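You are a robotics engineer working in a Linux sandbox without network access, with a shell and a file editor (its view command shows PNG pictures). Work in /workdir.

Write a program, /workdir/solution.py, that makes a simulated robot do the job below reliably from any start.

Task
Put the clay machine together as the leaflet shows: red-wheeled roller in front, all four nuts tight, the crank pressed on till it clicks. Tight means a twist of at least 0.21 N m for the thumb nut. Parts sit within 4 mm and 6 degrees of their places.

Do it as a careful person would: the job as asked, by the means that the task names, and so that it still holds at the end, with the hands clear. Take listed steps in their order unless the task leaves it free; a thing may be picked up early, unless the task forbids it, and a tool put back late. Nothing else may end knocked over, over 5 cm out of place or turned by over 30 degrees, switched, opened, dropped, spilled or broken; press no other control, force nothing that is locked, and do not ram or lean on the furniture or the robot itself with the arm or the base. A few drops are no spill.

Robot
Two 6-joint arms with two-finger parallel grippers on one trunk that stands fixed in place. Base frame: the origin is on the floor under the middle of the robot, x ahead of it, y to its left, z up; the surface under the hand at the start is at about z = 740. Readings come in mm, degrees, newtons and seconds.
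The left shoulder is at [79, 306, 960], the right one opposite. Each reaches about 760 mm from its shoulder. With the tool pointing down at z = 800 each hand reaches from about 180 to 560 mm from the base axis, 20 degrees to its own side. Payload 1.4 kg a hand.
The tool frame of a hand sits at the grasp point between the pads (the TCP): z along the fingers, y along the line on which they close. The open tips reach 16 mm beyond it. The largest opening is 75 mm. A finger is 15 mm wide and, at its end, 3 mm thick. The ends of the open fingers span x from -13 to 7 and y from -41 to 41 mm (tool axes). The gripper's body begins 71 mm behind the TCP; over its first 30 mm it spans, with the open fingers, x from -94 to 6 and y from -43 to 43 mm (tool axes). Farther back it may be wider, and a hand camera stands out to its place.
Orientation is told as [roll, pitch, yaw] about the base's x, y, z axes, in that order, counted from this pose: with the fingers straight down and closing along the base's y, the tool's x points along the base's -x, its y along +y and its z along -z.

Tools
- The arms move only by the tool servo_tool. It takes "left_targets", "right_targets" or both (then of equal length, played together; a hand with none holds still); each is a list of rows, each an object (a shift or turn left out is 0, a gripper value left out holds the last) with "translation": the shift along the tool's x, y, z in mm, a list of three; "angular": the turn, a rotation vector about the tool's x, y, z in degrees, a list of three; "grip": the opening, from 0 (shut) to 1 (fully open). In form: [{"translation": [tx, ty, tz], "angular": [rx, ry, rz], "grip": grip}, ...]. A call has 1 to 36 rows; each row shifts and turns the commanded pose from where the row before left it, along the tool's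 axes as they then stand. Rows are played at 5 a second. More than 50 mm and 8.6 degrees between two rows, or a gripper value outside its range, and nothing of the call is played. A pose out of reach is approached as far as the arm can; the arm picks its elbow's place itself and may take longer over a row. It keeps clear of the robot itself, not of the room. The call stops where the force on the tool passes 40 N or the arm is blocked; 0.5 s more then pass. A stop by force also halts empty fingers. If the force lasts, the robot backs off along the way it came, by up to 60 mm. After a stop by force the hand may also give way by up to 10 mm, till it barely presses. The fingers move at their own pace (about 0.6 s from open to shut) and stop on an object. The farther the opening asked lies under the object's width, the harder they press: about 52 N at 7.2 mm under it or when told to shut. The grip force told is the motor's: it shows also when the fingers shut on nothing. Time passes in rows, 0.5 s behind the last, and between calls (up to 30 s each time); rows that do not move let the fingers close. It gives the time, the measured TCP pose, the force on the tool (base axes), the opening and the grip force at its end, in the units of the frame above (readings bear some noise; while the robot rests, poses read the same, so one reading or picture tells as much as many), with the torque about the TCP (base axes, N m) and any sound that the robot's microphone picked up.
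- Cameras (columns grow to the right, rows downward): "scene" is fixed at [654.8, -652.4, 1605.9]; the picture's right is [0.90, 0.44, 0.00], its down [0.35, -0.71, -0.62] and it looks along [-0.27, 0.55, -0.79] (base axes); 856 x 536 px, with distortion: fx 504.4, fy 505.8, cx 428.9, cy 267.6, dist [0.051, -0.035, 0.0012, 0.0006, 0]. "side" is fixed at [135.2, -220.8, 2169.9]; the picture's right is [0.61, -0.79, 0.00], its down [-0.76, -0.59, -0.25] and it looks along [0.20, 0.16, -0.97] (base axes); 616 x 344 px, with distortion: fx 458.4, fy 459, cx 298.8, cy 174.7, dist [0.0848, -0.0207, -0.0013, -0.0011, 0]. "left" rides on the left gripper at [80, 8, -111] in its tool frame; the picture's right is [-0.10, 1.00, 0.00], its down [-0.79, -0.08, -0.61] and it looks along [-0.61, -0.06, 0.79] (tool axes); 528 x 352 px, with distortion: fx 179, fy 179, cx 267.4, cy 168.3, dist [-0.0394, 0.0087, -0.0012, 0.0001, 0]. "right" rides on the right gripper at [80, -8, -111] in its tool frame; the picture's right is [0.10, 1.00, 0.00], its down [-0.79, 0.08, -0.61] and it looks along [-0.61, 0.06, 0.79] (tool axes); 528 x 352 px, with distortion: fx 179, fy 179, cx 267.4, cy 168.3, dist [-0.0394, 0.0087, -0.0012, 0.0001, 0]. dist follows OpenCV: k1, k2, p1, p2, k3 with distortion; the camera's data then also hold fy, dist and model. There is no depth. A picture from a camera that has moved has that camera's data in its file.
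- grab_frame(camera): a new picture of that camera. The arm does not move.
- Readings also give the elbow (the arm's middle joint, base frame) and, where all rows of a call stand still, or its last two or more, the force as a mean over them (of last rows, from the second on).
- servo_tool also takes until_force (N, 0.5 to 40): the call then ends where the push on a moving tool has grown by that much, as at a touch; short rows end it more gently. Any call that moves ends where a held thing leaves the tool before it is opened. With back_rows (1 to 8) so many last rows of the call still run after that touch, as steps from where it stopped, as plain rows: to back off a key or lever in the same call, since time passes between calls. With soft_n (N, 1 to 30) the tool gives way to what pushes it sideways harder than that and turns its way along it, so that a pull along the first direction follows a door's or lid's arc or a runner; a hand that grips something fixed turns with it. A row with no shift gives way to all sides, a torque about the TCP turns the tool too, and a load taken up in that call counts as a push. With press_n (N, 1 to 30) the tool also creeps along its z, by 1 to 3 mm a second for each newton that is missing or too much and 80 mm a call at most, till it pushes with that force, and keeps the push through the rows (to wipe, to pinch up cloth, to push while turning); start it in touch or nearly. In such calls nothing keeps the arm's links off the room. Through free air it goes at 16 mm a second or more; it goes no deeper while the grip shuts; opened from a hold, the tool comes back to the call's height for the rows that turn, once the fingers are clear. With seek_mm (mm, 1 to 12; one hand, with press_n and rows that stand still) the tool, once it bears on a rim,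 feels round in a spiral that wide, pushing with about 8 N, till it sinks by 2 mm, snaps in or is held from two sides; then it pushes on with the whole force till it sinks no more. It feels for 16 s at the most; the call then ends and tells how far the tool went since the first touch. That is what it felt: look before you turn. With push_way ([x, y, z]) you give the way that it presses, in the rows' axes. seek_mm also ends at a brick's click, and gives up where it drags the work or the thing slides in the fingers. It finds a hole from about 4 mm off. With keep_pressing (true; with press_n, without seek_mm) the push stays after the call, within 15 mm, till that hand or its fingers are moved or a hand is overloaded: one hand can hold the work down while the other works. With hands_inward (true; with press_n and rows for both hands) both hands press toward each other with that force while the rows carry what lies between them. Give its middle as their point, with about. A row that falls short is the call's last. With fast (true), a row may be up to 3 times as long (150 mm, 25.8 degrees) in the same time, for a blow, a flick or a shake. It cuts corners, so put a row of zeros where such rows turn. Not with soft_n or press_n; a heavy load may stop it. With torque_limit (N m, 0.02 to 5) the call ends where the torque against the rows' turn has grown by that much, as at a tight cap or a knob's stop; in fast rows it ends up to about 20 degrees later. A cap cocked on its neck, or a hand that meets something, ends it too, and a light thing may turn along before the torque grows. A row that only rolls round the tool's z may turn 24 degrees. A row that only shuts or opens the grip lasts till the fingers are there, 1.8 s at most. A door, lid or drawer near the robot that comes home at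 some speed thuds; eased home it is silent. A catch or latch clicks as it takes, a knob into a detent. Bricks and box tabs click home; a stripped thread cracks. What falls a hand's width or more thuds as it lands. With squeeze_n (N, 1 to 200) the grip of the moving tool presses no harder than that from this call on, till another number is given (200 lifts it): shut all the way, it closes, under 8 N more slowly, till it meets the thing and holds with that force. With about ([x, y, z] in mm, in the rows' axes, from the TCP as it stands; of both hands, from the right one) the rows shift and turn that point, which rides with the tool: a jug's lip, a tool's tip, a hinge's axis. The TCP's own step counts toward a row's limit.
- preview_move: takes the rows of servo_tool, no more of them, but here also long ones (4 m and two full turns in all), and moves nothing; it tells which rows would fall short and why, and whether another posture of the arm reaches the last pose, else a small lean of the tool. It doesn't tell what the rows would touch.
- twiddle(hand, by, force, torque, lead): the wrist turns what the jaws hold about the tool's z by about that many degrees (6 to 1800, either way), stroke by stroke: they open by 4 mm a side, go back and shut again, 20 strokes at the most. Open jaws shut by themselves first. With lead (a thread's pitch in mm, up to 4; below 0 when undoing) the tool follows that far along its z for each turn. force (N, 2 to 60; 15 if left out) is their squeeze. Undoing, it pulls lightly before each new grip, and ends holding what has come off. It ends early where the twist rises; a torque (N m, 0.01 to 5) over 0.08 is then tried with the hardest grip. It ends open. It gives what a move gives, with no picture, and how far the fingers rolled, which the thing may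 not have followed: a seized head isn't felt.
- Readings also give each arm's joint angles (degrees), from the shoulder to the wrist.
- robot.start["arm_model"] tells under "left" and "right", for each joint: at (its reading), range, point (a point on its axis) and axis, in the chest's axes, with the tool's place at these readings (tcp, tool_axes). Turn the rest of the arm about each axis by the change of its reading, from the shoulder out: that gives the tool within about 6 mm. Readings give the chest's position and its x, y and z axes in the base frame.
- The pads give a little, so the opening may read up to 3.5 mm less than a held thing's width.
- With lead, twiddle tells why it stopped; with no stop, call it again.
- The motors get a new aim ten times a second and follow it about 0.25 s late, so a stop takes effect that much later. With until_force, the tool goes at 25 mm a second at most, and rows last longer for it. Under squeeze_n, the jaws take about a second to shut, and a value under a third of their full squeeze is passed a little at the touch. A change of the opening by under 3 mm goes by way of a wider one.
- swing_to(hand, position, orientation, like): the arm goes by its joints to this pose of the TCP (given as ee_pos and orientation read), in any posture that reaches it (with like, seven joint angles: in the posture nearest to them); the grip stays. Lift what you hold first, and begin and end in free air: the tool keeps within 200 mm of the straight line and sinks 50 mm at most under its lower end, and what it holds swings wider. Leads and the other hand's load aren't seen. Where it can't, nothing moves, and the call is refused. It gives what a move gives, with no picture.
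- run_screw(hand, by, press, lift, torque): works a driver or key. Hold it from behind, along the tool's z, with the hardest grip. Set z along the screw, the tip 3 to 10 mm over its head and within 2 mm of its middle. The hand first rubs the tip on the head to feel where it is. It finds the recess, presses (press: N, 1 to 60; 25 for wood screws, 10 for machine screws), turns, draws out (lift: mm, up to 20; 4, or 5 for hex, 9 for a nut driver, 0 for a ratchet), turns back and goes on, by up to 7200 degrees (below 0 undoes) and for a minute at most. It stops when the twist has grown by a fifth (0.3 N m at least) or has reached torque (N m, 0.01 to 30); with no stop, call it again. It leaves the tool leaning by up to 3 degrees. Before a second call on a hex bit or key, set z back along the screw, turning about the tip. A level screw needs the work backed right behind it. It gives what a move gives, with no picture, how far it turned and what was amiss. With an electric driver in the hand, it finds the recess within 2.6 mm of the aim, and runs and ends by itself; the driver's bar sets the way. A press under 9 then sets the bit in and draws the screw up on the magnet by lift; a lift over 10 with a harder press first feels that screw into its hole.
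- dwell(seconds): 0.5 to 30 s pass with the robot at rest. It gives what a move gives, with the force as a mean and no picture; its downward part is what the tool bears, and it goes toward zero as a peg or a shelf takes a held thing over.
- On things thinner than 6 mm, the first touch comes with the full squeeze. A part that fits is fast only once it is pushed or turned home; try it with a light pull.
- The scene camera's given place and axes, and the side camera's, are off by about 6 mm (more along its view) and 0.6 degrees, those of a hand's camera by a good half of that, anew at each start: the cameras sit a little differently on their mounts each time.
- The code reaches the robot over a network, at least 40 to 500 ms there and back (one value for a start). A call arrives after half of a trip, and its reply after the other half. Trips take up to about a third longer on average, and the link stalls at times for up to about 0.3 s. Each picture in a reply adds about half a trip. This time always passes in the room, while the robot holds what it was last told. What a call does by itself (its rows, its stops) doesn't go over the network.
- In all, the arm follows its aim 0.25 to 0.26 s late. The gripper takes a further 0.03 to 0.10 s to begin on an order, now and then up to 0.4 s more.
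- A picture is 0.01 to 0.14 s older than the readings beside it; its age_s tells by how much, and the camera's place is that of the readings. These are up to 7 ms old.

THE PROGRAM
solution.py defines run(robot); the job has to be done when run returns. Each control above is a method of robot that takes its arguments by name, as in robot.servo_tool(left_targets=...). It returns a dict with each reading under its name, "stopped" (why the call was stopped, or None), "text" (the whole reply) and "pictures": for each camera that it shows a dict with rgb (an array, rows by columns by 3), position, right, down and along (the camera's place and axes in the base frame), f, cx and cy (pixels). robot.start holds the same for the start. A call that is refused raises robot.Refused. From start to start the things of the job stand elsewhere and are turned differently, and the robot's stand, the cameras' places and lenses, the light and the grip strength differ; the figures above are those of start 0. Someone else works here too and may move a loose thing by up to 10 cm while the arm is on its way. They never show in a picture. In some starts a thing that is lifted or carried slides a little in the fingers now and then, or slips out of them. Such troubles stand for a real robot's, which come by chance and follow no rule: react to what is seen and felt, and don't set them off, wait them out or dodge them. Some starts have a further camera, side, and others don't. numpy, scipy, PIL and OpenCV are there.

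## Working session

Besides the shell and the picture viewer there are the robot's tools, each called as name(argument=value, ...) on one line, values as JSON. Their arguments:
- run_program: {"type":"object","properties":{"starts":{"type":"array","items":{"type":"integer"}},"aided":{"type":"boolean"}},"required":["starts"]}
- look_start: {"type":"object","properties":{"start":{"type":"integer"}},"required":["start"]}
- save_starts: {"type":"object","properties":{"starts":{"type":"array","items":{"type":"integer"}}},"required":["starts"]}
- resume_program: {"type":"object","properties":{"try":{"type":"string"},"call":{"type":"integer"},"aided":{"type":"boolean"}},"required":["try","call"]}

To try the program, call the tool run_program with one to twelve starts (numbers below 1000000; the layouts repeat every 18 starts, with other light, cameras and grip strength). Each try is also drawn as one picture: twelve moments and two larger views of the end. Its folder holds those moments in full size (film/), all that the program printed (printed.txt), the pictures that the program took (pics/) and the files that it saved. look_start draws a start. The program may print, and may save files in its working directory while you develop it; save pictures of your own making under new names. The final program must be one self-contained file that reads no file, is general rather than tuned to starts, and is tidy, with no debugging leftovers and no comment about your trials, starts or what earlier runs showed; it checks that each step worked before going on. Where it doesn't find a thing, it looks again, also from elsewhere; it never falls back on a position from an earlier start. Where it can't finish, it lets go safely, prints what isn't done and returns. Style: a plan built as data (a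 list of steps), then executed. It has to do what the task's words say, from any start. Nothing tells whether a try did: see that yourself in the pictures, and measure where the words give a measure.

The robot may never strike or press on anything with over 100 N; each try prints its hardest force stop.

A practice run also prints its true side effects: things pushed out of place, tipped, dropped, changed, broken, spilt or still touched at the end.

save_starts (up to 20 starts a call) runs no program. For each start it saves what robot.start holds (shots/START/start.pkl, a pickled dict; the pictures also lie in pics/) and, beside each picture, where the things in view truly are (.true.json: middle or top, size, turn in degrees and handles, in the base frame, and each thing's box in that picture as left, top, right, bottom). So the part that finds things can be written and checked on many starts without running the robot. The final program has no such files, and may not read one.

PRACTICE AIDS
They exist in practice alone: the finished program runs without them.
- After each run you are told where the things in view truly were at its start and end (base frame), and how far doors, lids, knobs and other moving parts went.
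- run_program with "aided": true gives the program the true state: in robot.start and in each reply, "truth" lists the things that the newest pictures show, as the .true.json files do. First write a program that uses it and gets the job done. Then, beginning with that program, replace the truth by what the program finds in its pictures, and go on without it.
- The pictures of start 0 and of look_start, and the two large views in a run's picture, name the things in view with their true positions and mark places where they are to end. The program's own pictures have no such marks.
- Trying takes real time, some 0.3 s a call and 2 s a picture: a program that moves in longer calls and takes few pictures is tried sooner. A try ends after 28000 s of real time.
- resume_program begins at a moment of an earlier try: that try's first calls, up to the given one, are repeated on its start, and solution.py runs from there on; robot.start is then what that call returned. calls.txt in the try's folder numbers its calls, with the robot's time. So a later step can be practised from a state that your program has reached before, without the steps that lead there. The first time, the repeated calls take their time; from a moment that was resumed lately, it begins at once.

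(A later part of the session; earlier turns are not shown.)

```bash
cd /workdir && cat src/32_calibration* src/40_hand* src/45_grasps*
```

```text
# ---------------------------------------------------------------- where the hand truly is

class Calibration:
    """Learns, from sightings of the machine's frame, how one arm differs from its readings.

    The unknowns are the place of the arm's base, each joint's offset, scale and play, and the tool's seat.
    """

    BASE, OFFSET, SCALE, PLAY, SEAT = (slice(6 * i, 6 * i + 6) for i in range(5))
    USUAL = np.r_[np.zeros(12), [0.008, 0.01, 0.005, 0, 0, 0], [-0.18, -0.08, 0, 0, -0.08, -0.12], np.zeros(6)]
    SPREAD = np.r_[spread([11, 11, 7], [0.3, 0.3, 0.8]), [1.2, 1.2, 1.2, 4, 4, 4], [0.008] * 6,
                   [0.1, 0.06, 0.03, 0.05, 0.1, 0.1], spread(0.8, 0.3)]

    def __init__(self, linkage, pivot):
        self.linkage, self.pivot = linkage, pivot
        self.levers = np.radians(linkage.jacobian(linkage.zero)[:3])
        self.values = self.USUAL.copy()
        self.covariance = np.diag(self.SPREAD ** 2)
        self.sightings = []

    def ends(self, values):
        """The base's and the seat's corrections; the base takes back most of what the offsets shift the tool by."""
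        base = self.pivot @ nudge(values[self.BASE]) @ inverse(self.pivot)
        return pose(-self.levers @ values[self.OFFSET]) @ base, nudge(values[self.SEAT])

    def true_angles(self, angles, slack, values):
        return (angles + values[self.OFFSET] + values[self.SCALE] * (angles - self.linkage.zero)
                + values[self.PLAY] * slack)

    def tool(self, angles, slack=0, values=None):
        """The tool's true pose for read joint angles; slack tells on which side each joint's play lies."""
        values = self.values if values is None else values
        base, seat = self.ends(values)
        return base @ self.linkage.forward(self.true_angles(angles, slack, values)) @ seat

    def angles(self, tool, slack=0):
        """The joint readings at which the tool truly has the given pose."""
        values, zero = self.values, self.linkage.zero
        base, seat = self.ends(values)
        true = self.linkage.solve(inverse(base) @ tool @ inverse(seat))
        return zero + (true - zero - values[self.OFFSET] - values[self.PLAY] * slack) / (1 + values[self.SCALE])

    def slopes(self, angles, slack, held):
        """Where things at the poses held (tool axes) lie, and how that changes with each unknown."""
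        places = self.tool(angles, slack) @ held
        backs = np.linalg.inv(places)
        changes = [as_six(backs @ self.tool(angles, slack, self.values + step) @ held) / step.sum()
                   for step in np.diag(self.SPREAD * 1e-3)]
        return places, np.stack(changes, -1)

    def doubt(self, angles, slack, held):
        """The covariance, in its own axes, of the place of a thing that is seen from the tool."""
        slope = self.slopes(angles, slack, held)[1]
        return slope @ self.covariance @ slope.T + self.jitter(slope)

    def jitter(self, slopes):
        loose = 0.07 * slopes[..., self.OFFSET]
        return loose @ np.swapaxes(loose, -1, -2) + np.diag(spread(0.3, 0.06) ** 2)

    def learn(self, angles, slack, held, covariance, place):
        """Takes in that a thing at a known place was seen at the pose held, in the tool's axes."""
        self.sightings.append((angles, slack, held, 3 * covariance, inverse(place)))
        angles, slack, held, covariances, backs = map(np.array, zip(*self.sightings))
        trust = np.ones(len(angles))
        for round_ in range(5):
            places, slopes = self.slopes(angles, slack, held)
            misses = as_six(backs @ places)
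            weights = np.linalg.inv(covariances + self.jitter(slopes))
            if round_ > 1:
                trust = 1 / (1 + np.einsum("ni,nij,nj->n", misses, weights, misses) / 15)
            weighted = trust[:, None, None] * np.swapaxes(slopes, 1, 2) @ weights
            self.covariance = np.linalg.inv((weighted @ slopes).sum(0) + np.diag(self.SPREAD ** -2))
            pull = np.einsum("nij,nj->i", weighted, misses) + (self.values - self.USUAL) / self.SPREAD ** 2
            self.values = self.values - self.covariance @ pull
# ---------------------------------------------------------------- a hand with its camera

class Setback(Exception):
    """Something did not go as planned; the step may be tried again."""


def tool_pose(position, azimuth, pitch=0.0, roll=0.0):
    """The fingers point down, pitched forward toward the azimuth; roll tilts the line on which they close."""
    return pose(position, turn(EZ, azimuth) @ turn(EX, roll) @ turn(EY, -pitch) * [-1, 1, -1])


def lifted(tool, height):
    return pose((0, 0, height)) @ tool


class Hand:
    """One arm, steered by where its tool truly is."""

    CRUISE = TABLE + 205

    def __init__(self, robot, side):
        self.robot, self.side = robot, side
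        self.drive = Drive(robot, side)
        self.linkage = self.drive.linkage
        self.calibration = Calibration(self.linkage, pose((500, 0, TABLE)))
        self.parked = np.array([-45, -12, 107, 69, 90, 0.0])
        self.load = self.grasped = self.held = None
        view, outline = View(robot.start["pictures"][side]), finger_outline(self.drive.width)
        guess = inverse(view.camera) @ read_pose(robot.start, side)
        fits = [fit_shape(view, outline, guess, spread(3, 0.4), start=s) for s in sweep(view, outline, guess, 3.5, 0)]
        self.mount = max(fits, key=lambda fit: fit.score, default=Fit(guess)).place

    def tool(self):
        return self.calibration.tool(self.drive.angles, self.drive.slack)

    def load_place(self):
        return self.tool() @ self.held

    def look(self):
        view = View(self.robot.grab_frame(camera=self.side)["pictures"][self.side])
        view.camera = self.tool() @ inverse(self.mount)
        view.mask_gripper(self.mount, self.drive.width)
        return view

    def room(self, tools):
        """The degrees that each joint has left at these poses, as it is read and as it truly stands."""
        low, high = self.linkage.limits.T + [[4, 4, 28, 4, 8, 4], [-98, -4, -25, -4, -8, -4]]
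        angles = np.array([self.calibration.angles(tools), self.linkage.solve(tools)])
        return np.minimum(angles - low, high - angles).min(0)

    def strain(self, tools):
        """How near its limits the arm is at these poses: zero at ease, infinite where it must not go."""
        room = self.room(tools) / [32, 8, 20, 8, 8, 8]
        return np.where(room < 0, np.inf, 2 * np.maximum(1 - room, 0) ** 2).sum(-1)

    def within_reach(self, tool):
        """The pose, drawn in toward the shoulder and tilted outward as far as the arm needs."""
        inward = unit((self.linkage.points[0] - tool[:3, 3]) * [1, 1, 0])
        steps, tilts = lattice(np.arange(-60, 240, 5), np.arange(0, 41, 2.5)).T
        rotations = Rotation.from_rotvec(np.outer(tilts, np.cross(EZ, inward)), degrees=True).as_matrix()
        choices = poses(tool[:3, 3] + np.outer(steps, inward), rotations @ tool[:3, :3])
        return choices[np.argmin(self.strain(choices) + abs(steps) / 25 + tilts / 8)]

    def line(self, start, end, pace):
        """Joint angles that take the tool straight from pose to pose, at about pace millimetres a row."""
        first, last = self.calibration.angles(np.array([start, end]))
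        count = max(np.linalg.norm(end[:3, 3] - start[:3, 3]) / pace, abs(last - first).max() / 6)
        share = eased(int(count) + 3)[:, None]
        arc = self.calibration.tool(first + share * (last - first))
        straight = start[:3, 3] + share * (end[:3, 3] - start[:3, 3])
        allowed = np.minimum(self.room(arc), 0) - 1
        for bow in np.linspace(0, 1, 6):
            tools = poses(straight + bow * (arc[:, :3, 3] - straight), arc[:, :3, :3])
            if (self.room(tools) > allowed).all():
                break
        return self.calibration.angles(tools, np.clip((last - first) / 0.3, -1, 1))

    def glide(self, *targets, pace=10.0, grip=None, free=True):
        """Moves straight through the targets."""
        if self.room(np.array(targets)).min() < -2.5:
            raise Setback(f"the {self.side} arm cannot reach there")
        if self.drive.adrift:
            self.drive.anchor()
        corners = [self.tool(), *targets]
        path = np.vstack([self.line(a, b, pace) for a, b in zip(corners, corners[1:])])
        if not self.drive.follow(path, grip, free):
            raise Setback(f"the {self.side} arm was stopped ({self.drive.reply['stopped']})")

    def travel(self, target, grip=None):
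        """Goes to a pose high over everything that stands on the table."""
        hanging = 0 if self.load is None else -carry(target @ self.held, self.load.kind.shape.points)[:, 2].min() + target[2, 3]
        height = self.CRUISE + max(0, hanging - 35)
        corners = [self.within_reach(lifted(end, height - end[2, 3])) for end in (self.tool(), target)
                   if end[2, 3] < height - 15]
        self.glide(*corners, target, pace=25, grip=grip)

    def park(self):
        self.travel(self.calibration.tool(self.parked))

    def grip(self, width, **options):
        self.drive.send([self.drive.aim] * 2, {0: width}, **options)
        return self.drive.width
# ---------------------------------------------------------------- choosing how to take a part

PITCHES = np.arange(-15, 46, 7.5)


@dataclass(eq=False)
class Grip:
    tool: np.ndarray
    spot: np.ndarray
    azimuth: float
    pitch: float
    width: float

    def askew(self, skew, roll, gap=0.0):
        """The tool's pose when turned about the hold by skew and tilted across the jaws by roll."""
        about = pose(self.spot + 5 * EZ, turn(EZ, self.azimuth))
        raised = (self.width + gap) / 2 * abs(np.sin(np.radians(roll)))
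        return lifted(about @ pose(rotation=turn(EZ, skew) @ turn(EX, roll)) @ inverse(about) @ self.tool, 0.7 * raised)


@cache
def grips_of(kind):
    """All ways to hold a part: the tool's pose in the part's axes, the hold and the pitch."""
    grips = []
    for (spot, azimuth, width), pitch in product(kind.holds, PITCHES):
        tool = tool_pose((0, 0, 0), azimuth, pitch)
        drop = -carry(tool, np.vstack(finger_sections(0, 1)))[:, 2].min()
        tool[:3, 3] = spot + drop * EZ - 0.15 * pitch * turn(EZ, azimuth)[:, 0]
        grips.append(Grip(tool, np.array(spot, float), azimuth, pitch, width))
    return grips


def clearance(points, things):
    return min([30.0, *(thing.gap(points) for thing in things)])


def crowding(gap, wanted):
    return np.inf if gap < 0.2 * wanted else max(0.0, 1 - gap / wanted) ** 2 * 3


def span(limit, step):
    return np.linspace(-limit, limit, 2 * int(np.ceil(limit / step)) + 1)


def cheapest(costs, extra, most=40):
    """The lowest sum of a known cost and one that is dear to find out, and its index."""
    best, choice = np.inf, None
    for index in np.argsort(costs)[:most]:
        if costs[index] >= best:
            break
        total = costs[index] + extra(index)
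        if total < best:
            best, choice = total, index
    return best, choice


@dataclass(eq=False)
class Way:
    """A tool pose for taking or setting down a part, with the part's place and what speaks against it."""

    cost: float = np.inf
    tool: np.ndarray = None
    place: np.ndarray = None
    opening: float = 75.0


def way_to_take(hand, thing, grip, others):
    kind = thing.kind
    tilts = list(product(span(kind.skew, 9), span(max(16, kind.lean), 4)))
    places = np.array([thing.place @ flat_pose(0, 0, 0, angle) for angle in kind.turns])
    tools = (places[:, None] @ np.array([grip.askew(*tilt) for tilt in tilts])).reshape(-1, 4, 4)
    skews, rolls = np.tile(tilts, (len(places), 1)).T
    costs = hand.strain(tools) + (skews / 22) ** 2 + (rolls / 9) ** 2
    needed = grip.width / np.cos(np.radians(skews)) + 24 * abs(np.tan(np.radians(skews)))
    openings = np.minimum(needed + kind.opening, 75).round()

    def crowded(index):
        points = carry(tools[index], gripper_points(openings[index]))
        body = points[np.linalg.norm(points - tools[index, :3, 3], axis=1) > 60]
        return crowding(min(clearance(points, others), thing.gap(body), body[:, 2].min() - TABLE), 12)

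    cost, index = cheapest(costs, crowded)
    return Way() if index is None else Way(cost, tools[index], places[index // len(tilts)], openings[index])


def way_to_set(hand, kind, grip, goal, others, rise):
    """The best way to bring a part straight down to its goal from rise mm above it."""
    rolls = span(kind.lean, 2)
    places = np.array([goal @ flat_pose(0, 0, 0, angle) for angle in kind.turns])
    tools = (places[:, None] @ np.array([grip.askew(0, roll) for roll in rolls])).reshape(-1, 4, 4)
    costs = np.maximum(hand.strain(tools), hand.strain(lifted(tools, rise))) + np.tile(rolls / 7, len(places)) ** 2

    def crowded(index):
        points = carry(tools[index], gripper_points(round(grip.width + 6)))
        body = points[points[:, 2] > tools[index, 2, 3] + 12]
        return crowding(min(clearance(body, others), body[:, 2].min() - TABLE), 8)

    cost, index = cheapest(costs, crowded)
    return Way() if index is None else Way(cost, tools[index], places[index // len(rolls)])


@dataclass(eq=False)
class Carry:
    """One trip of a part in one hand; spot is a free place on the table, if it does not go to the machine."""

    cost: float
    hand: Hand = None
    thing: Thing = None
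    grip: Grip = None
    spot: np.ndarray = None


def free_spots(thing, others, ground):
    """Level places for a part, within the ground that is known to be table and well clear of other things."""
    low, high = ground.min_bound, ground.max_bound
    spots = []
    for x, y, yaw in lattice(np.arange(low[0], high[0], 30), np.arange(low[1], high[1], 30), np.arange(0, 360, 30)):
        place = flat_pose(x, y, TABLE + thing.kind.rest, yaw)
        outline = carry(place, thing.kind.shape.points[::6])
        if (outline[:, :2] @ ground.equations[:, :2].T + ground.equations[:, 2]).max() < 0:
            if clearance(outline, others) > 22:
                spots.append(place)
    return np.array(spots).reshape(-1, 4, 4)


def plan_carry(hands, thing, others, setting, ground):
    """The first trip of the best way to the machine: straight there, or by a stop on the table.

    setting(hand, grip) gives the cost of fitting the part with that grip.
    """
    options = list(product(hands, grips_of(thing.kind)))
    habit = np.array([((grip.pitch - 20) / 30) ** 2 + np.hypot(*grip.spot[:2]) / 50 for _, grip in options])
    taking = habit + [way_to_take(hand, thing, grip, others).cost for hand, grip in options]
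    fitting = habit + [setting(hand, grip) for hand, grip in options]
    best = np.argmin(taking + fitting)
    direct = Carry(taking[best] + fitting[best], options[best][0], thing, options[best][1])
    detour = taking.min() + fitting.min() + 3
    spots = free_spots(thing, others, ground) if detour < direct.cost else []
    if len(spots) == 0:
        return direct
    there = np.array([hand.strain(spots @ grip.tool) for hand, grip in options])
    first, second = there + taking[:, None], there + fitting[:, None]

    def crowded(index):
        ends = options[first[:, index].argmin()], options[second[:, index].argmin()]
        return sum(way_to_take(hand, Thing(thing.kind, spots[index]), grip, others).cost for hand, grip in ends)

    trips = np.linalg.norm(spots[:, :2, 3] - thing.place[:2, 3], axis=1) / 400
    cost, index = cheapest(first.min(0) + second.min(0) + trips + 3, crowded)
    if cost >= direct.cost:
        return direct
    hand, grip = options[first[:, index].argmin()]
    return Carry(cost, hand, thing, grip, spots[index])
```

```bash
cd /workdir && cat src/50_bench* src/60_handling* src/80_plan*
```

```text
# ---------------------------------------------------------------- what stands on the table

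def table_search(view, shape, centre, reach, yaws, keep=2):
    """The most promising level places of a shape near a point."""
    back = inverse(view.camera)
    step = 2.2 * carry(back, centre)[2] / view.focal[0]
    grid = lattice(span(reach, step), span(reach, step), [0])
    found = []
    for yaw in yaws:
        place = back @ flat_pose(*centre, yaw)
        points, tangents = view.visible_edges(shape, place)
        if len(points) >= 12:
            some = thin_out(len(points), 120)
            seen = carry(place, points[some])
            pixels = view.project(seen + (grid @ back[:3, :3].T)[:, None])
            scores = view.edge_score(pixels, view.normals(seen, tangents[some] @ place[:3, :3].T), 2.0)
            found.append((scores.max(), flat_pose(*(centre + grid[scores.argmax()]), yaw)))
    return [place for _, place in sorted(found, key=lambda pair: -pair[0])[:keep]]


def frames_in(view):
    """Fits of the frame at the teal patches of a picture, each with its place in the room."""
    red, green, blue = np.moveaxis(view.rgb.astype(float), -1, 0)
    teal = (green - red > 0.22 * green + 3) & (blue > 0.7 * green) & (blue < 1.25 * green)
    teal = cv2.morphologyEx(teal.astype(np.uint8) * view.free, cv2.MORPH_CLOSE, np.ones((3, 3)))
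    _, _, sizes, middles = cv2.connectedComponentsWithStats(teal)
    for patch in 1 + np.argsort(-sizes[1:, cv2.CC_STAT_AREA])[:3]:
        ray, eye = view.camera[:3, :3] @ view.rays(middles[patch])[0], view.camera[:3, 3]
        centre = eye + ray * (TABLE + 25 - eye[2]) / ray[2] - 25 * EZ
        if ray[2] < 0 and np.hypot(*centre[:2]) < 850:
            for guess in table_search(view, FRAME.shape, centre, 45, np.arange(-70, 71, 5)):
                fit = fit_shape(view, FRAME.shape, inverse(view.camera) @ guess, spread([20, 20, 1], [0.3, 0.3, 10]))
                yield fit, view.camera @ fit.place


def levelled(place, height):
    return flat_pose(place[0, 3], place[1, 3], height, yaw_of(place))


class Bench:
    """The two hands, and what they know about the things on the table."""

    def __init__(self, robot):
        self.robot = robot
        self.hands = [Hand(robot, side) for side in ("left", "right")]
        self.things = []
        self.frame = None

    def find_frame(self):
        views = [View(picture) for name, picture in self.robot.start["pictures"].items() if name in ("scene", "side")]
        fit, place = max((pair for view in views for pair in frames_in(view)), key=lambda pair: pair[0].score)
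        self.frame = Thing(FRAME, levelled(place, TABLE), True)
        self.things += [self.frame, Thing(LEAFLET, self.frame.place, True)]

    def others(self, *things):
        return [other for other in self.things if other not in things]

    def make_way(self, hand):
        """Takes the other hand out of the way of this one."""
        for other in self.hands:
            if other is not hand and abs(other.drive.angles - other.parked)[0] > 3:
                other.park()

    def screens(self, hand, view, thing):
        """What may hide a thing from a camera, as shapes with their places in the camera's axes."""
        back = inverse(view.camera)
        near = [(other.kind.shape, back @ other.place) for other in self.others(thing, hand.load)
                if other.kind is not LEAFLET and np.linalg.norm(other.place[:3, 3] - thing.place[:3, 3]) < 200]
        return near + ([] if hand.load in (None, thing) else [(hand.load.kind.shape, hand.mount @ hand.held)])

    def refit(self, hand, view, thing, sigma):
        """Fits a thing near the place where it is believed to be; sigma is how far it may have moved."""
        shape, guess, screens = thing.kind.shape, inverse(view.camera) @ thing.place, self.screens(hand, view, thing)
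        doubt = hand.calibration.doubt(hand.drive.angles, hand.drive.slack, inverse(hand.mount) @ guess)
        doubt = 4 * doubt + np.diag(sigma ** 2)
        reach = 1.5 * np.degrees(np.sqrt(np.diag(doubt)[:3].max()) / np.linalg.norm(guess[:3, 3]))
        roll = 1.5 * np.degrees(np.sqrt(doubt[5, 5]))
        starts = [guess, *(sweep(view, shape, guess, min(reach, 12), min(roll, 9), screens) if reach > 1.2 else [])]
        return max((fit_shape(view, shape, guess, doubt, screens, start) for start in starts), key=lambda fit: fit.support)

    def learn(self, hand, view, fit, place, loose=0):
        hand.calibration.learn(hand.drive.angles, hand.drive.slack, inverse(hand.mount) @ fit.place,
                               fit.covariance + loose, place)
        view.camera = hand.tool() @ inverse(hand.mount)

    def observe(self, hand):
        """Takes a picture; where it shows the frame well, that tells where the hand truly is."""
        view = hand.look()
        fit = self.refit(hand, view, self.frame, spread(1, 0.3))
        view.anchored = fit.score > 0.42 and fit.count > 80
        before = hand.tool()
        if view.anchored:
            self.learn(hand, view, fit, self.frame.place)
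        self.robot.note(frame=(fit.score, fit.count), camera=view.camera, mount=hand.mount, moved=as_six(inverse(before) @ hand.tool()))  # dev
        return view

    def get_bearings(self, hand):
        """Looks at the frame from several sides."""
        toward = self.frame.place[:2, 3] - hand.linkage.points[0, :2]
        heading = np.degrees(np.arctan2(toward[1], toward[0]))
        for swing, pitch, distance in (0, 20, 205), (-45, 25, 175), (25, 35, 200), (75, 15, 170), (-75, 10, 160):
            target = tool_pose(carry(self.frame.place, (0, 10, 50)), heading + swing, pitch) @ pose((-15, 0, -distance))
            hand.travel(hand.within_reach(target))
            self.observe(hand)

    def locate(self, hand, view, thing, sigma):
        """Finds a lying part again in a picture."""
        fit = self.refit(hand, view, thing, sigma)
        self.robot.note(**{"part": (thing.kind.name, fit.score, fit.count, view.camera @ fit.place)})  # dev
        if fit.score < 0.4:
            return False
        height = TABLE + thing.kind.rest
        self.learn(hand, view, fit, levelled(view.camera @ fit.place, height), np.diag(spread([99, 99, 0.4], [0.3, 0.3, 60]) ** 2))
        thing.place = levelled(view.camera @ fit.place, height)
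        return True

    def check_load(self, hand, view):
        """Sees how the part sits between the pads, where it may have slid or swung."""
        shape, expected = hand.load.kind.shape, hand.mount @ hand.grasped
        back = hand.grasped[:3, :3].T
        turned = np.kron(np.eye(2), back)
        turned[:3, 3:] = back @ np.cross(np.eye(3), -hand.grasped[:3, 3])
        firm, loose = (turned @ np.diag(sigma ** 2) @ turned.T
                       for sigma in (spread([0.6, 0.3, 0.6], [0.7, 0.5, 0.5]), spread([8, 0.4, 8], [1, 12, 1])))
        fit = fit_shape(view, shape, expected, firm, widths=(2, 1.2, 0.7))
        slides = [hand.mount @ pose((x, 0, z), turn(EY, swing)) @ hand.grasped
                  for x, z, swing in [(0, 0, 0), *lattice((-4, 4), (-3, 5), (-8, 0, 8))]]
        slid = max((fit_shape(view, shape, expected, loose, start=start) for start in slides), key=lambda f: f.support)
        before = fit  # dev
        if slid.score > 0.35 and slid.support > 1.4 * fit.support:
            fit, hand.grasped = slid, inverse(hand.mount) @ slid.place
        hand.held = inverse(hand.mount) @ fit.place
        self.robot.note(load=(hand.load.kind.name, fit.score, fit.count, hand.held, as_six(inverse(expected) @ fit.place), fit is slid, (before.support, slid.support), as_six(inverse(expected) @ slid.place)))  # dev
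        return fit.score > 0.25
# ---------------------------------------------------------------- taking and setting down

def take(bench, trip):
    """Picks a part up from where it lies."""
    hand, thing, grip = trip.hand, trip.thing, trip.grip
    bench.make_way(hand)

    def way():
        found = way_to_take(hand, thing, grip, bench.others(thing))
        if found.tool is None:
            raise Setback(f"the {thing.kind.name} cannot be taken as planned")
        return found

    bench.robot.tag = "take " + thing.kind.name  # dev
    hand.travel(hand.within_reach(lifted(way().tool, 75)), grip=way().opening)
    for height, sigma in (28, spread([9, 9, 1], [0.5, 0.5, 4])), (0, spread([2, 2, 0.5], [0.5, 0.5, 1])):
        if not bench.locate(hand, bench.observe(hand), thing, sigma):
            raise Setback(f"the {thing.kind.name} is not where it was")
        chosen = way()
        hand.glide(hand.within_reach(lifted(chosen.tool, height)) if height else chosen.tool, pace=6, grip=chosen.opening)
    aim = chosen.tool
    for _ in range(3):
        miss = hand.tool()[:3, 3] - chosen.tool[:3, 3]
        bench.robot.note(miss=miss)  # dev
        if np.hypot(*miss[:2]) < 3 and -3 < miss[2] < 1.5:
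            break
        aim = pose(-0.6 * np.clip(miss, -4, 4)) @ aim
        hand.glide(lifted(aim, 12), aim, pace=5, free=False)
    width = hand.grip(0)
    if not grip.width - 4 < width < grip.width + 3:
        hand.grip(chosen.opening)
        hand.glide(hand.within_reach(lifted(hand.tool(), 60)))
        raise Setback(f"the fingers closed to {width:.0f} mm on the {thing.kind.name}")
    tool, spot = hand.tool(), carry(chosen.place, grip.spot + 5 * EZ)
    across = tool[:3, 1]
    along = unit(np.cross(across, EZ))
    squared = pose(spot - across * ((spot - tool[:3, 3]) @ across), np.c_[along, across, np.cross(along, across)])
    hand.grasped = hand.held = inverse(tool) @ squared @ inverse(pose(grip.spot + 5 * EZ, turn(EZ, grip.azimuth)))
    hand.load, hand.drive.weight = thing, thing.kind.weight
    hand.glide(hand.within_reach(lifted(tool, 45)))


def let_go(bench, hand, place, wider=7.0):
    """Opens the fingers a little and draws them up clear of the part."""
    thing, hand.load, hand.drive.weight = hand.load, None, 0.0
    thing.place = place
    hand.drive.relax()
    hand.grip(hand.drive.width + wider)
    tool = hand.tool()
    hand.glide(lifted(tool, 25), hand.within_reach(lifted(tool, 70)), pace=8, free=False)


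def hover(bench, hand, place):
    """Brings the held part to a place in the air, and makes sure how it is held."""
    hand.travel(hand.within_reach(place @ inverse(hand.held)))
    if not bench.check_load(hand, bench.observe(hand)):
        raise Setback(f"the {hand.load.kind.name} does not sit in the fingers as it should")


def lay_down(bench, hand, spot):
    bench.robot.tag = "lay"  # dev
    hover(bench, hand, lifted(spot, 40))
    hand.glide(lifted(spot, -3) @ inverse(hand.held), pace=5, free=False)
    let_go(bench, hand, levelled(hand.load_place(), spot[2, 3]), 16)


def find_way_in(bench, hand, mouth, doubt, catch):
    """Lowers the held part at the mouth of a close fit, touch by touch, until it sinks in.

    doubt and catch give, along the machine's x and y, how far the mouth may lie off and how near the part
    must come. Each touch that stays on the rim makes the spots around it less likely.
    """
    axes = bench.frame.place[:3, :3]
    spots = lattice(span(6, 0.4), span(6, 0.4))
    chances = (1 + ((spots / doubt) ** 2).sum(1) / 4) ** -3
    caught = np.exp(-0.5 * (((spots[:, None] - spots) / np.hypot(0.6 * np.array(catch), 0.5)) ** 2).sum(2))
    drift, twist = np.zeros(2), 0.0
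    for touch in range(24):
        wanted = spots[(caught @ chances).argmax()]
        swivel = (0, 0, 0, 0, 0.5, -0.5)[touch % 6] * (1 + touch // 12)
        aim = pose(mouth[:3, 3] + axes[:, :2] @ (wanted - drift), turn(EZ, swivel - twist) @ mouth[:3, :3]) @ inverse(hand.held)
        hand.glide(lifted(aim, 9), lifted(aim, -10), pace=4, free=False)
        place = hand.load_place()
        landed = axes.T @ (place[:3, 3] - mouth[:3, 3])
        bench.robot.note(touch=(wanted, landed, wrap(yaw_of(place) - yaw_of(mouth))))  # dev
        if landed[2] < -4.5:
            return
        chances = chances * (1 - 0.85 * np.exp(-((((spots - landed[:2]) / catch) ** 2).sum(1)) ** 2))
        drift += 0.5 * np.clip(landed[:2] - wanted, -3, 3)
        twist += 0.4 * np.clip(wrap(yaw_of(place) - yaw_of(mouth)) - swivel, -1, 1)
        if touch % 4 == 3:
            hand.glide(lifted(hand.tool(), 18), free=False)
            bench.check_load(hand, bench.observe(hand))
    hand.glide(lifted(hand.tool(), 25), free=False)
    raise Setback(f"the {hand.load.kind.name} does not go in")


def release_height(bench, hand, tool, width):
    """How high above a pose the fingers have room to open."""
    points = carry(tool, gripper_points(round(width + 5)))
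    return next((h for h in range(0, 22, 2) if clearance(points + h * EZ, bench.others(hand.load)) > 0.3), 22)


def lower(bench, hand, goal):
    """Slides the held part down to its goal in stages, easing off where it binds; tells what is left."""
    stalls = 0
    while stalls < 3:
        place = hand.load_place()
        left = place[2, 3] - goal[2, 3]
        if left < 1.5:
            break
        aim = lifted(goal, max(left - 18, -4)) @ inverse(hand.held)
        hand.glide(*([lifted(goal, left + 5) @ inverse(hand.held)] if stalls else []), aim, pace=5, free=False)
        stalls = stalls + 1 if place[2, 3] - hand.load_place()[2, 3] < min(5, left / 2) else 0
        bench.robot.note(seat=(goal[2, 3] - TABLE, as_six(inverse(goal) @ hand.load_place())))  # dev
    return left


def set_in(bench, trip, step):
    """Brings the held part down to its seat and lets go of it."""
    hand, kind, seat = trip.hand, step.kind, bench.frame.place @ pose(step.seat)
    bench.robot.tag = "set " + kind.name  # dev
    way = way_to_set(hand, kind, trip.grip, seat, bench.others(trip.thing), step.entry + 12)
    goal = way.tool @ inverse(trip.grip.tool)
    hover(bench, hand, lifted(goal, step.entry + 20))
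    if step.catch:
        find_way_in(bench, hand, lifted(goal, step.entry), step.doubt, step.catch)
        goal[:2, 3] = hand.load_place()[:2, 3]
    else:
        hand.glide(lifted(goal, 20) @ inverse(hand.held), pace=8)
        goal[:2, 3] -= 0.6 * np.clip(hand.load_place()[:2, 3] - goal[:2, 3], -2, 2)
    height = release_height(bench, hand, goal @ inverse(hand.held), trip.grip.width)
    lower(bench, hand, lifted(goal, height))
    let_go(bench, hand, way.place)
    trip.thing.fitted = True
# ---------------------------------------------------------------- the plan

@dataclass
class Step:
    name: str
    kind: Kind
    seat: tuple                   # its place in the machine's axes
    entry: float                  # height above the seat at which it meets the machine
    fit: object = set_in
    catch: tuple = ()             # for a close fit: how near it must come, along x and y
    doubt: tuple = (1.0, 0.7)


ON_STUDS, IN_SLOTS = (1.4, 1.4), (3.0, 1.1)
PLAN = [
    Step("crumb pan", PAN, (0, 0, 9), 60),
    Step("left bearing block", BLOCK, (0, STUD_Y, 60), 67, catch=ON_STUDS),
    Step("right bearing block", BLOCK, (0, -STUD_Y, 60), 67, catch=ON_STUDS),
    Step("red-wheeled roller", DRIVE_ROLLER, (-13.5, 0, 72), 26.5, catch=IN_SLOTS),
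    Step("blue-wheeled roller", IDLE_ROLLER, (13.5, 0, 72), 26.5, catch=IN_SLOTS),
    Step("drive cover", COVER, (0, 103.5, 9), 80),
    Step("left roller keeper", KEEPER, (0, STUD_Y, 88), 39, catch=ON_STUDS),
    Step("right roller keeper", KEEPER, (0, -STUD_Y, 88), 39, catch=ON_STUDS),
    Step("rear tie bar", BAR, (STUD_X, 0, 99), 28, catch=ON_STUDS, doubt=(0.8, 1.0)),
    Step("front tie bar", BAR, (-STUD_X, 0, 99), 28, catch=ON_STUDS, doubt=(0.8, 1.0)),
]


def choose_trip(bench, step):
    seat = bench.frame.place @ pose(step.seat)
    trips = [Carry(np.inf)]
    for thing in bench.things:
        if thing.kind is step.kind and not thing.fitted:
            others = bench.others(thing)
            trip = plan_carry(bench.hands, thing, others, lambda hand, grip: way_to_set(
                hand, step.kind, grip, seat, others, step.entry + 12).cost, bench.ground)
            trip.cost += np.linalg.norm(thing.place[:3, 3] - seat[:3, 3]) / 1000
            trips.append(trip)
    return min(trips, key=lambda trip: trip.cost)


def carry_out(bench, step):
    for _ in range(3):
        trip = choose_trip(bench, step)
        if trip.cost == np.inf:
            raise Setback(f"no hand can bring the {step.kind.name} to its place")
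        print(step.name, trip.hand.side, "cost %.1f" % trip.cost, "az", trip.grip.azimuth, "pitch", trip.grip.pitch, trip.grip.spot, None if trip.spot is None else six(trip.spot))  # dev
        take(bench, trip)
        if trip.spot is None:
            return step.fit(bench, trip, step)
        lay_down(bench, trip.hand, trip.spot)
```

```bash
cd /workdir && for f in dev/mk.sh dev/harness.py dev/x3.py dev/lg.py dev/env.py dev/truth.py dev/h1.py; do echo "## $f"; cat $f; done; ls runs shots/0 shots/0/pics
```

```text
## dev/mk.sh
#!/bin/bash
# [CK=path/ck_x.pkl] mk.sh [extra files]: dev build
cd /workdir; (for f in src/*.py; do cat $f; echo; echo; done; cat dev/truth.py "$@" dev/harness.py
[ -n "$CK" ] && python -c "import base64,zlib;print('CHECKPOINT=%r'%base64.b64encode(zlib.compress(open('$CK','rb').read())))") > solution.py; python -c "import ast;ast.parse(open('solution.py').read())"
## dev/harness.py

# ---- dev harness
import pickle, time, traceback, io, base64, zlib
_G = globals()
class _P(pickle.Pickler):
    def persistent_id(s, o):
        if isinstance(o, Recorder): return ('robot',)
        if isinstance(o, Kind): return ('name', next(k for k, v in _G.items() if v is o))
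        if isinstance(o, type) and _G.get(o.__name__) is o and o.__module__ == Kind.__module__: return ('name', o.__name__)
class Recorder:
    def __init__(s, robot):
        s.robot, s.start, s.Refused, s.log, s.tag, s.base = robot, robot.start, robot.Refused, [], '', 0
    def __getattr__(s, name):
        if name.startswith('__'): raise AttributeError(name)
        def call(**kw):
            rep = getattr(s.robot, name)(**kw)
            s.log.append(dict(rep, call=name, args=kw, tag=s.tag, n=s.base + len(s.log) + 1))
            return rep
        return call
    def note(s, **kw):
        if s.log: s.log[-1].update(kw)
    def save(s): pickle.dump((s.start, s.log), open('log.pkl', 'wb'))
    def checkpoint(s, name, state):
        f = io.BytesIO(); n = s.base + len(s.log); _P(f).dump((n, state)); open('ck_%s.pkl' % name, 'wb').write(f.getvalue()); print('checkpoint', name, 'call', n)
    def restore(s, data=None):
        class U(pickle.Unpickler):
            def persistent_load(u, p): return s if p[0] == 'robot' else _G[p[1]]
        s.base, state = U(io.BytesIO(data or zlib.decompress(base64.b64decode(CHECKPOINT)))).load(); return state
np.set_printoptions(precision=2, suppress=True, linewidth=200)
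def six(a): return as_six(a) * [1, 1, 1, 57.3, 57.3, 57.3]
if 'run' in _G:
    _run = run
    def run(robot):
        rec = Recorder(robot)
        try: _run(rec)
        finally: rec.save()
## dev/x3.py
def start_aided(robot):
    b=Bench(robot); b.find_frame(); b.things+=true_things(robot.start['truth'])
    b.ground=ConvexHull(np.vstack([t.points()[:,:2] for t in b.things if t.kind is not LEAFLET]))
    for h in b.hands: robot.tag='bear'; b.make_way(h); b.get_bearings(h)
    return b
def run(robot):
    if 'CHECKPOINT' in globals(): b,i0=robot.restore()
    else: b,i0=start_aided(robot),0
    for i,step in list(enumerate(PLAN))[i0:]:
        robot.checkpoint(str(i),(b,i)); n=len(robot.log); t=time.process_time()
        try:
            try: carry_out(b,step)
            except Setback as e:
                print('SETBACK',e)
                if any(h.load for h in b.hands): raise
                for t in true_things(robot.grab_frame(camera='scene')['truth']):
                    c=[o for o in b.things if o.kind is t.kind]; o=min(c,key=lambda o:np.linalg.norm(o.place[:3,3]-t.place[:3,3]))
                    if not o.fitted: o.place=t.place
                carry_out(b,step)
        finally:
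            for r in robot.log[n:]:
                if 'touch' in r: print('   touch',*r['touch'])
                if 'load' in r: print('   load %.2f'%r['load'][1],r['load'][2],r['load'][4]*[1,1,1,57,57,57],r['load'][5],np.round(r['load'][6]),r['load'][7]*[1,1,1,57,57,57])
                if 'seat' in r: print('   seat',r['seat'][0],r['seat'][1]*[1,1,1,57,57,57])
        h=next(h for h in b.hands if h.side+'_targets' in robot.log[-1]['args']); thing=[t for t in b.things if t.kind is step.kind and t.fitted and np.allclose(t.place[:3,3],carry(b.frame.place,step.seat))][0]
        v=b.observe(h); f=b.refit(h,v,thing,spread(3,3)); robot.note(part=(thing.kind.name,f.score,f.count,v.camera@f.place)); print('   seen %.2f'%f.score,f.count,six(inverse(thing.place)@v.camera@f.place),'cpu %.0f'%(time.process_time()-t))
    robot.checkpoint('end',(b,len(PLAN)))
## dev/lg.py
exec(open('/workdir/dev/env.py').read()); exec(open('/workdir/dev/truth.py').read()); exec(open('/workdir/dev/harness.py').read())
def load(n=None):
    d=sorted(glob.glob('/workdir/runs/%s*'%(n or '')))[-1]; st,L=pickle.load(open(d+'/log.pkl','rb')); return d,st,L
def brief(L,a=0,b=None):
    for r in L[a:b]:
        if r['call']=='grab_frame': print(r['n'],r['tag'],'pic',r['args']['camera'],np.round(r.get('frame',0),2),r.get('part',(0,0,0))[:3],r.get('load',(0,0,0))[:3]); continue
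        h='left' if 'left_targets' in r['args'] or r['args'].get('hand')=='left' else 'right'
        print(r['n'],r['tag'],h[0],len(r['args'].get(h+'_targets',[])),'t%.1f'%r['time_s'],r[h+'_ee_pos'],np.array(r[h+'_joint angles'])[JOINTS],r[h+'_width'],r[h+'_contact_force'],r['stopped'] or '')
def view_of(r):
    v=View(next(iter(r['pictures'].values())))
    if 'camera' in r: v.camera=r['camera']
    return v
def show(L,idx,F,extra=(),box=None,k=3,cols=2,out='v/a.png',size=None,gain=1.2):
    ims=[]
    for i in idx:
        r=next(x for x in L if x['n']==i); v=view_of(r); items=[]
        if 'load' in r: items.append((KINDS[r['load'][0]].shape,r['mount']@r['load'][3]))
        if 'part' in r: items.append((KINDS[r['part'][0]].shape,inverse(v.camera)@r['part'][3]))
        if F is not None: items.append((FRAME.shape,inverse(v.camera)@F))
        items+=[(s,inverse(v.camera)@T) for s,T in extra]
        ims.append(overlay(v,items,box=box,k=k,size=size,gain=gain))
    sheet(ims,cols,out)
## dev/env.py
import sys,glob,pickle,json,os,time
sys.path.insert(0,'/workdir/dev')
for _f in sorted(glob.glob('/workdir/src/*.py')): exec(compile(open(_f).read(),_f,'exec'))
from show import pics,sheet
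from zoom import zoom
np.set_printoptions(precision=2,suppress=True,linewidth=200)
def overlay(v,items,box=None,k=3,gain=1.2,size=None):
    pts=[];cols=[(255,0,255),(255,255,0),(0,255,0),(0,255,255),(255,80,0)]
    for i,(s,T) in enumerate(items):
        P,_=v.visible_edges(s,T,[o for j,o in enumerate(items) if j!=i]); 
        if len(P): pts.append((v.project(carry(T,P)),cols[i%5]))
    if box is None:
        A=np.vstack([p for p,_ in pts]) if pts else np.array([[264,100.]]); c=(A.min(0)+A.max(0))/2; w,h=size or (np.ptp(A,axis=0)+30).astype(int)
        x0=int(np.clip(c[0]-w/2,0,v.size[0]-w));y0=int(np.clip(c[1]-h/2,0,v.size[1]-h)); box=(x0,y0,x0+w,y0+h)
    return zoom(v.rgb,box,k,pts,grid=False,gain=gain)
def bundle(build,p,free,views,places,sig,widths=(2,1.5,1,1,.7,.7),verbose=True):
    p=dict(p); places=list(places); n=len(free); G=list(places)
    for w in widths:
        s=build(p); alt=[]
        for k in free:
            a=build({**p,k:p[k]+1e-6}); a.points=np.array([x[0] for x in a.samples])[s.kept]; a.tangents=s.tangents; alt.append(a)
        data=[]
        for v,T in zip(views,places):
            eye=inverse(T)[:3,3]; P,D=s.contours(eye); keep=v.shows(carry(T,P))&~s.hides(eye,P)
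            J,o,st=match_edges(v,P[keep],D[keep],T,np.ceil(2*w+1))
            Js=np.stack([((a.contours(eye)[0]-P)[keep]*J[:,:3]).sum(1)*1e6 for a in alt],1); data.append((Js,J,o,st))
        x=np.zeros(n+6*len(views))
        for it in range(6):
            H=np.diag(np.r_[np.ones(n)*.05,np.tile(1/sig**2,len(views))]); b=-H@np.r_[np.zeros(n),np.concatenate([as_six(inverse(g)@T) for g,T in zip(G,places)])]; sc=[]
            for i,(Js,J,o,st) in enumerate(data):
                ix=np.r_[np.arange(n),n+6*i+np.arange(6)]; A=np.c_[Js,J]; f,wt=best_peaks(o,st,A@x[ix],w)
                H[np.ix_(ix,ix)]+=(A.T*wt)@A; b[ix]+=A.T@(wt*f); sc.append(wt.mean())
            x=np.linalg.solve(H,b)
        for k,d in zip(free,x): p[k]+=d
        places=[T@nudge(x[n+6*i:n+6*i+6]) for i,T in enumerate(places)]
    if verbose: print({k:(round(float(p[k]),2),round(float(e),2)) for k,e in zip(free,np.sqrt(np.diag(np.linalg.inv(H))))},np.array(sc))
    return p,places
## dev/truth.py
KINDS={k.name:k for k in (PAN,BLOCK,DRIVE_ROLLER,IDLE_ROLLER,COVER,KEEPER,BAR,NUT,CRANK,REST)}
def true_things(truth):
    out=[]
    for t in truth:
        k=KINDS.get(t['name'])
        if k is None: continue
        yaw=t['yaw']+{'crumb pan':90,'bearing block':90,'roller keeper':90,'tie bar':90,'drive cover':90}.get(k.name,0)
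        off={'drive roller':(0,3,0),'idle roller':(0,-7.5,0),'crank':(-24.5,29,0)}.get(k.name,(0,0,0))
        out.append(Thing(k,flat_pose(*t['centre'][:2],TABLE+k.rest,yaw)@pose(off)))
    return out
GOALS=[(PAN,(0,0,7),55),(BLOCK,(0,75,58),70),(BLOCK,(0,-75,58),70),(DRIVE_ROLLER,(-13.5,0,69),40),(IDLE_ROLLER,(13.5,0,69),40),(COVER,(0,103.5,7),80),
 (KEEPER,(0,75,86),42),(KEEPER,(0,-75,86),42),(BAR,(37,0,97),30),(BAR,(-37,0,97),30)]+[(NUT,(x,y,109),18) for x in(37,-37) for y in(75,-75)]
## dev/h1.py
exec(open('/workdir/dev/env.py').read()); exec(open('dev/truth.py').read())
FR=json.load(open('dev/frames.json'))
def layout(s):
    T={}
    for f in sorted(glob.glob(f'shots/{s}/pics/*.true.json')):
        for t in json.load(open(f))['things']: T[t['name'],tuple(t['centre'])]=t
    x,y,a=FR[str(s)]; F=flat_pose(x,y,740,a)
    return F,true_things(T.values())
class Rb:
    def __init__(s,st): s.start=st
if __name__=='__main__':
  for s in range(18):
    st=pickle.load(open(f'shots/{s}/start.pkl','rb')); H=[Hand(Rb(st),h) for h in('left','right')]; F,things=layout(s); t0=time.time()
    env=[Thing(FRAME,F),Thing(LEAFLET,F)]; line=[]; left=list(things)
    for t in things:
        if not t.kind.holds: continue
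        c=[min(way_to_take(h,t,g,env+[o for o in things if o is not t])[0] for g in grips_of(t.kind)) for h in H]
        if min(c)>1: line.append('%s(%d,%d) %.1f'%(t.kind.name.split()[-1],*t.place[:2,3],min(c)))
    pl=[]
    for k,p,rise in GOALS:
        G=F@pose(p); c=[min(way_to_set(h,k,g,[G@flat_pose(0,0,0,a) for a in k.turns],env,rise)[0] for g in grips_of(k)) for h in H]
        pl.append('%.1f'%min(c)); env.append(Thing(k,G))
    print(s,len(things),'%.0fs'%(time.time()-t0),line,' '.join(pl))
runs:
002_start1
003_start0
004_start0
005_start16
006_start16
007_start16
007_start34
008_start16
009_start16
010_start16
011_start16
012_start16
013_start16
014_start16
015_start16
016_start16
017_start16
018_start16
019_start16
020_start16

shots/0:
pics
start.pkl

shots/0/pics:
000_left.json
000_left.png
000_left.true.json
000_right.json
000_right.png
000_right.true.json
000_scene.json
000_scene.png
000_scene.true.json
000_side.json
000_side.png
000_side.true.json
```

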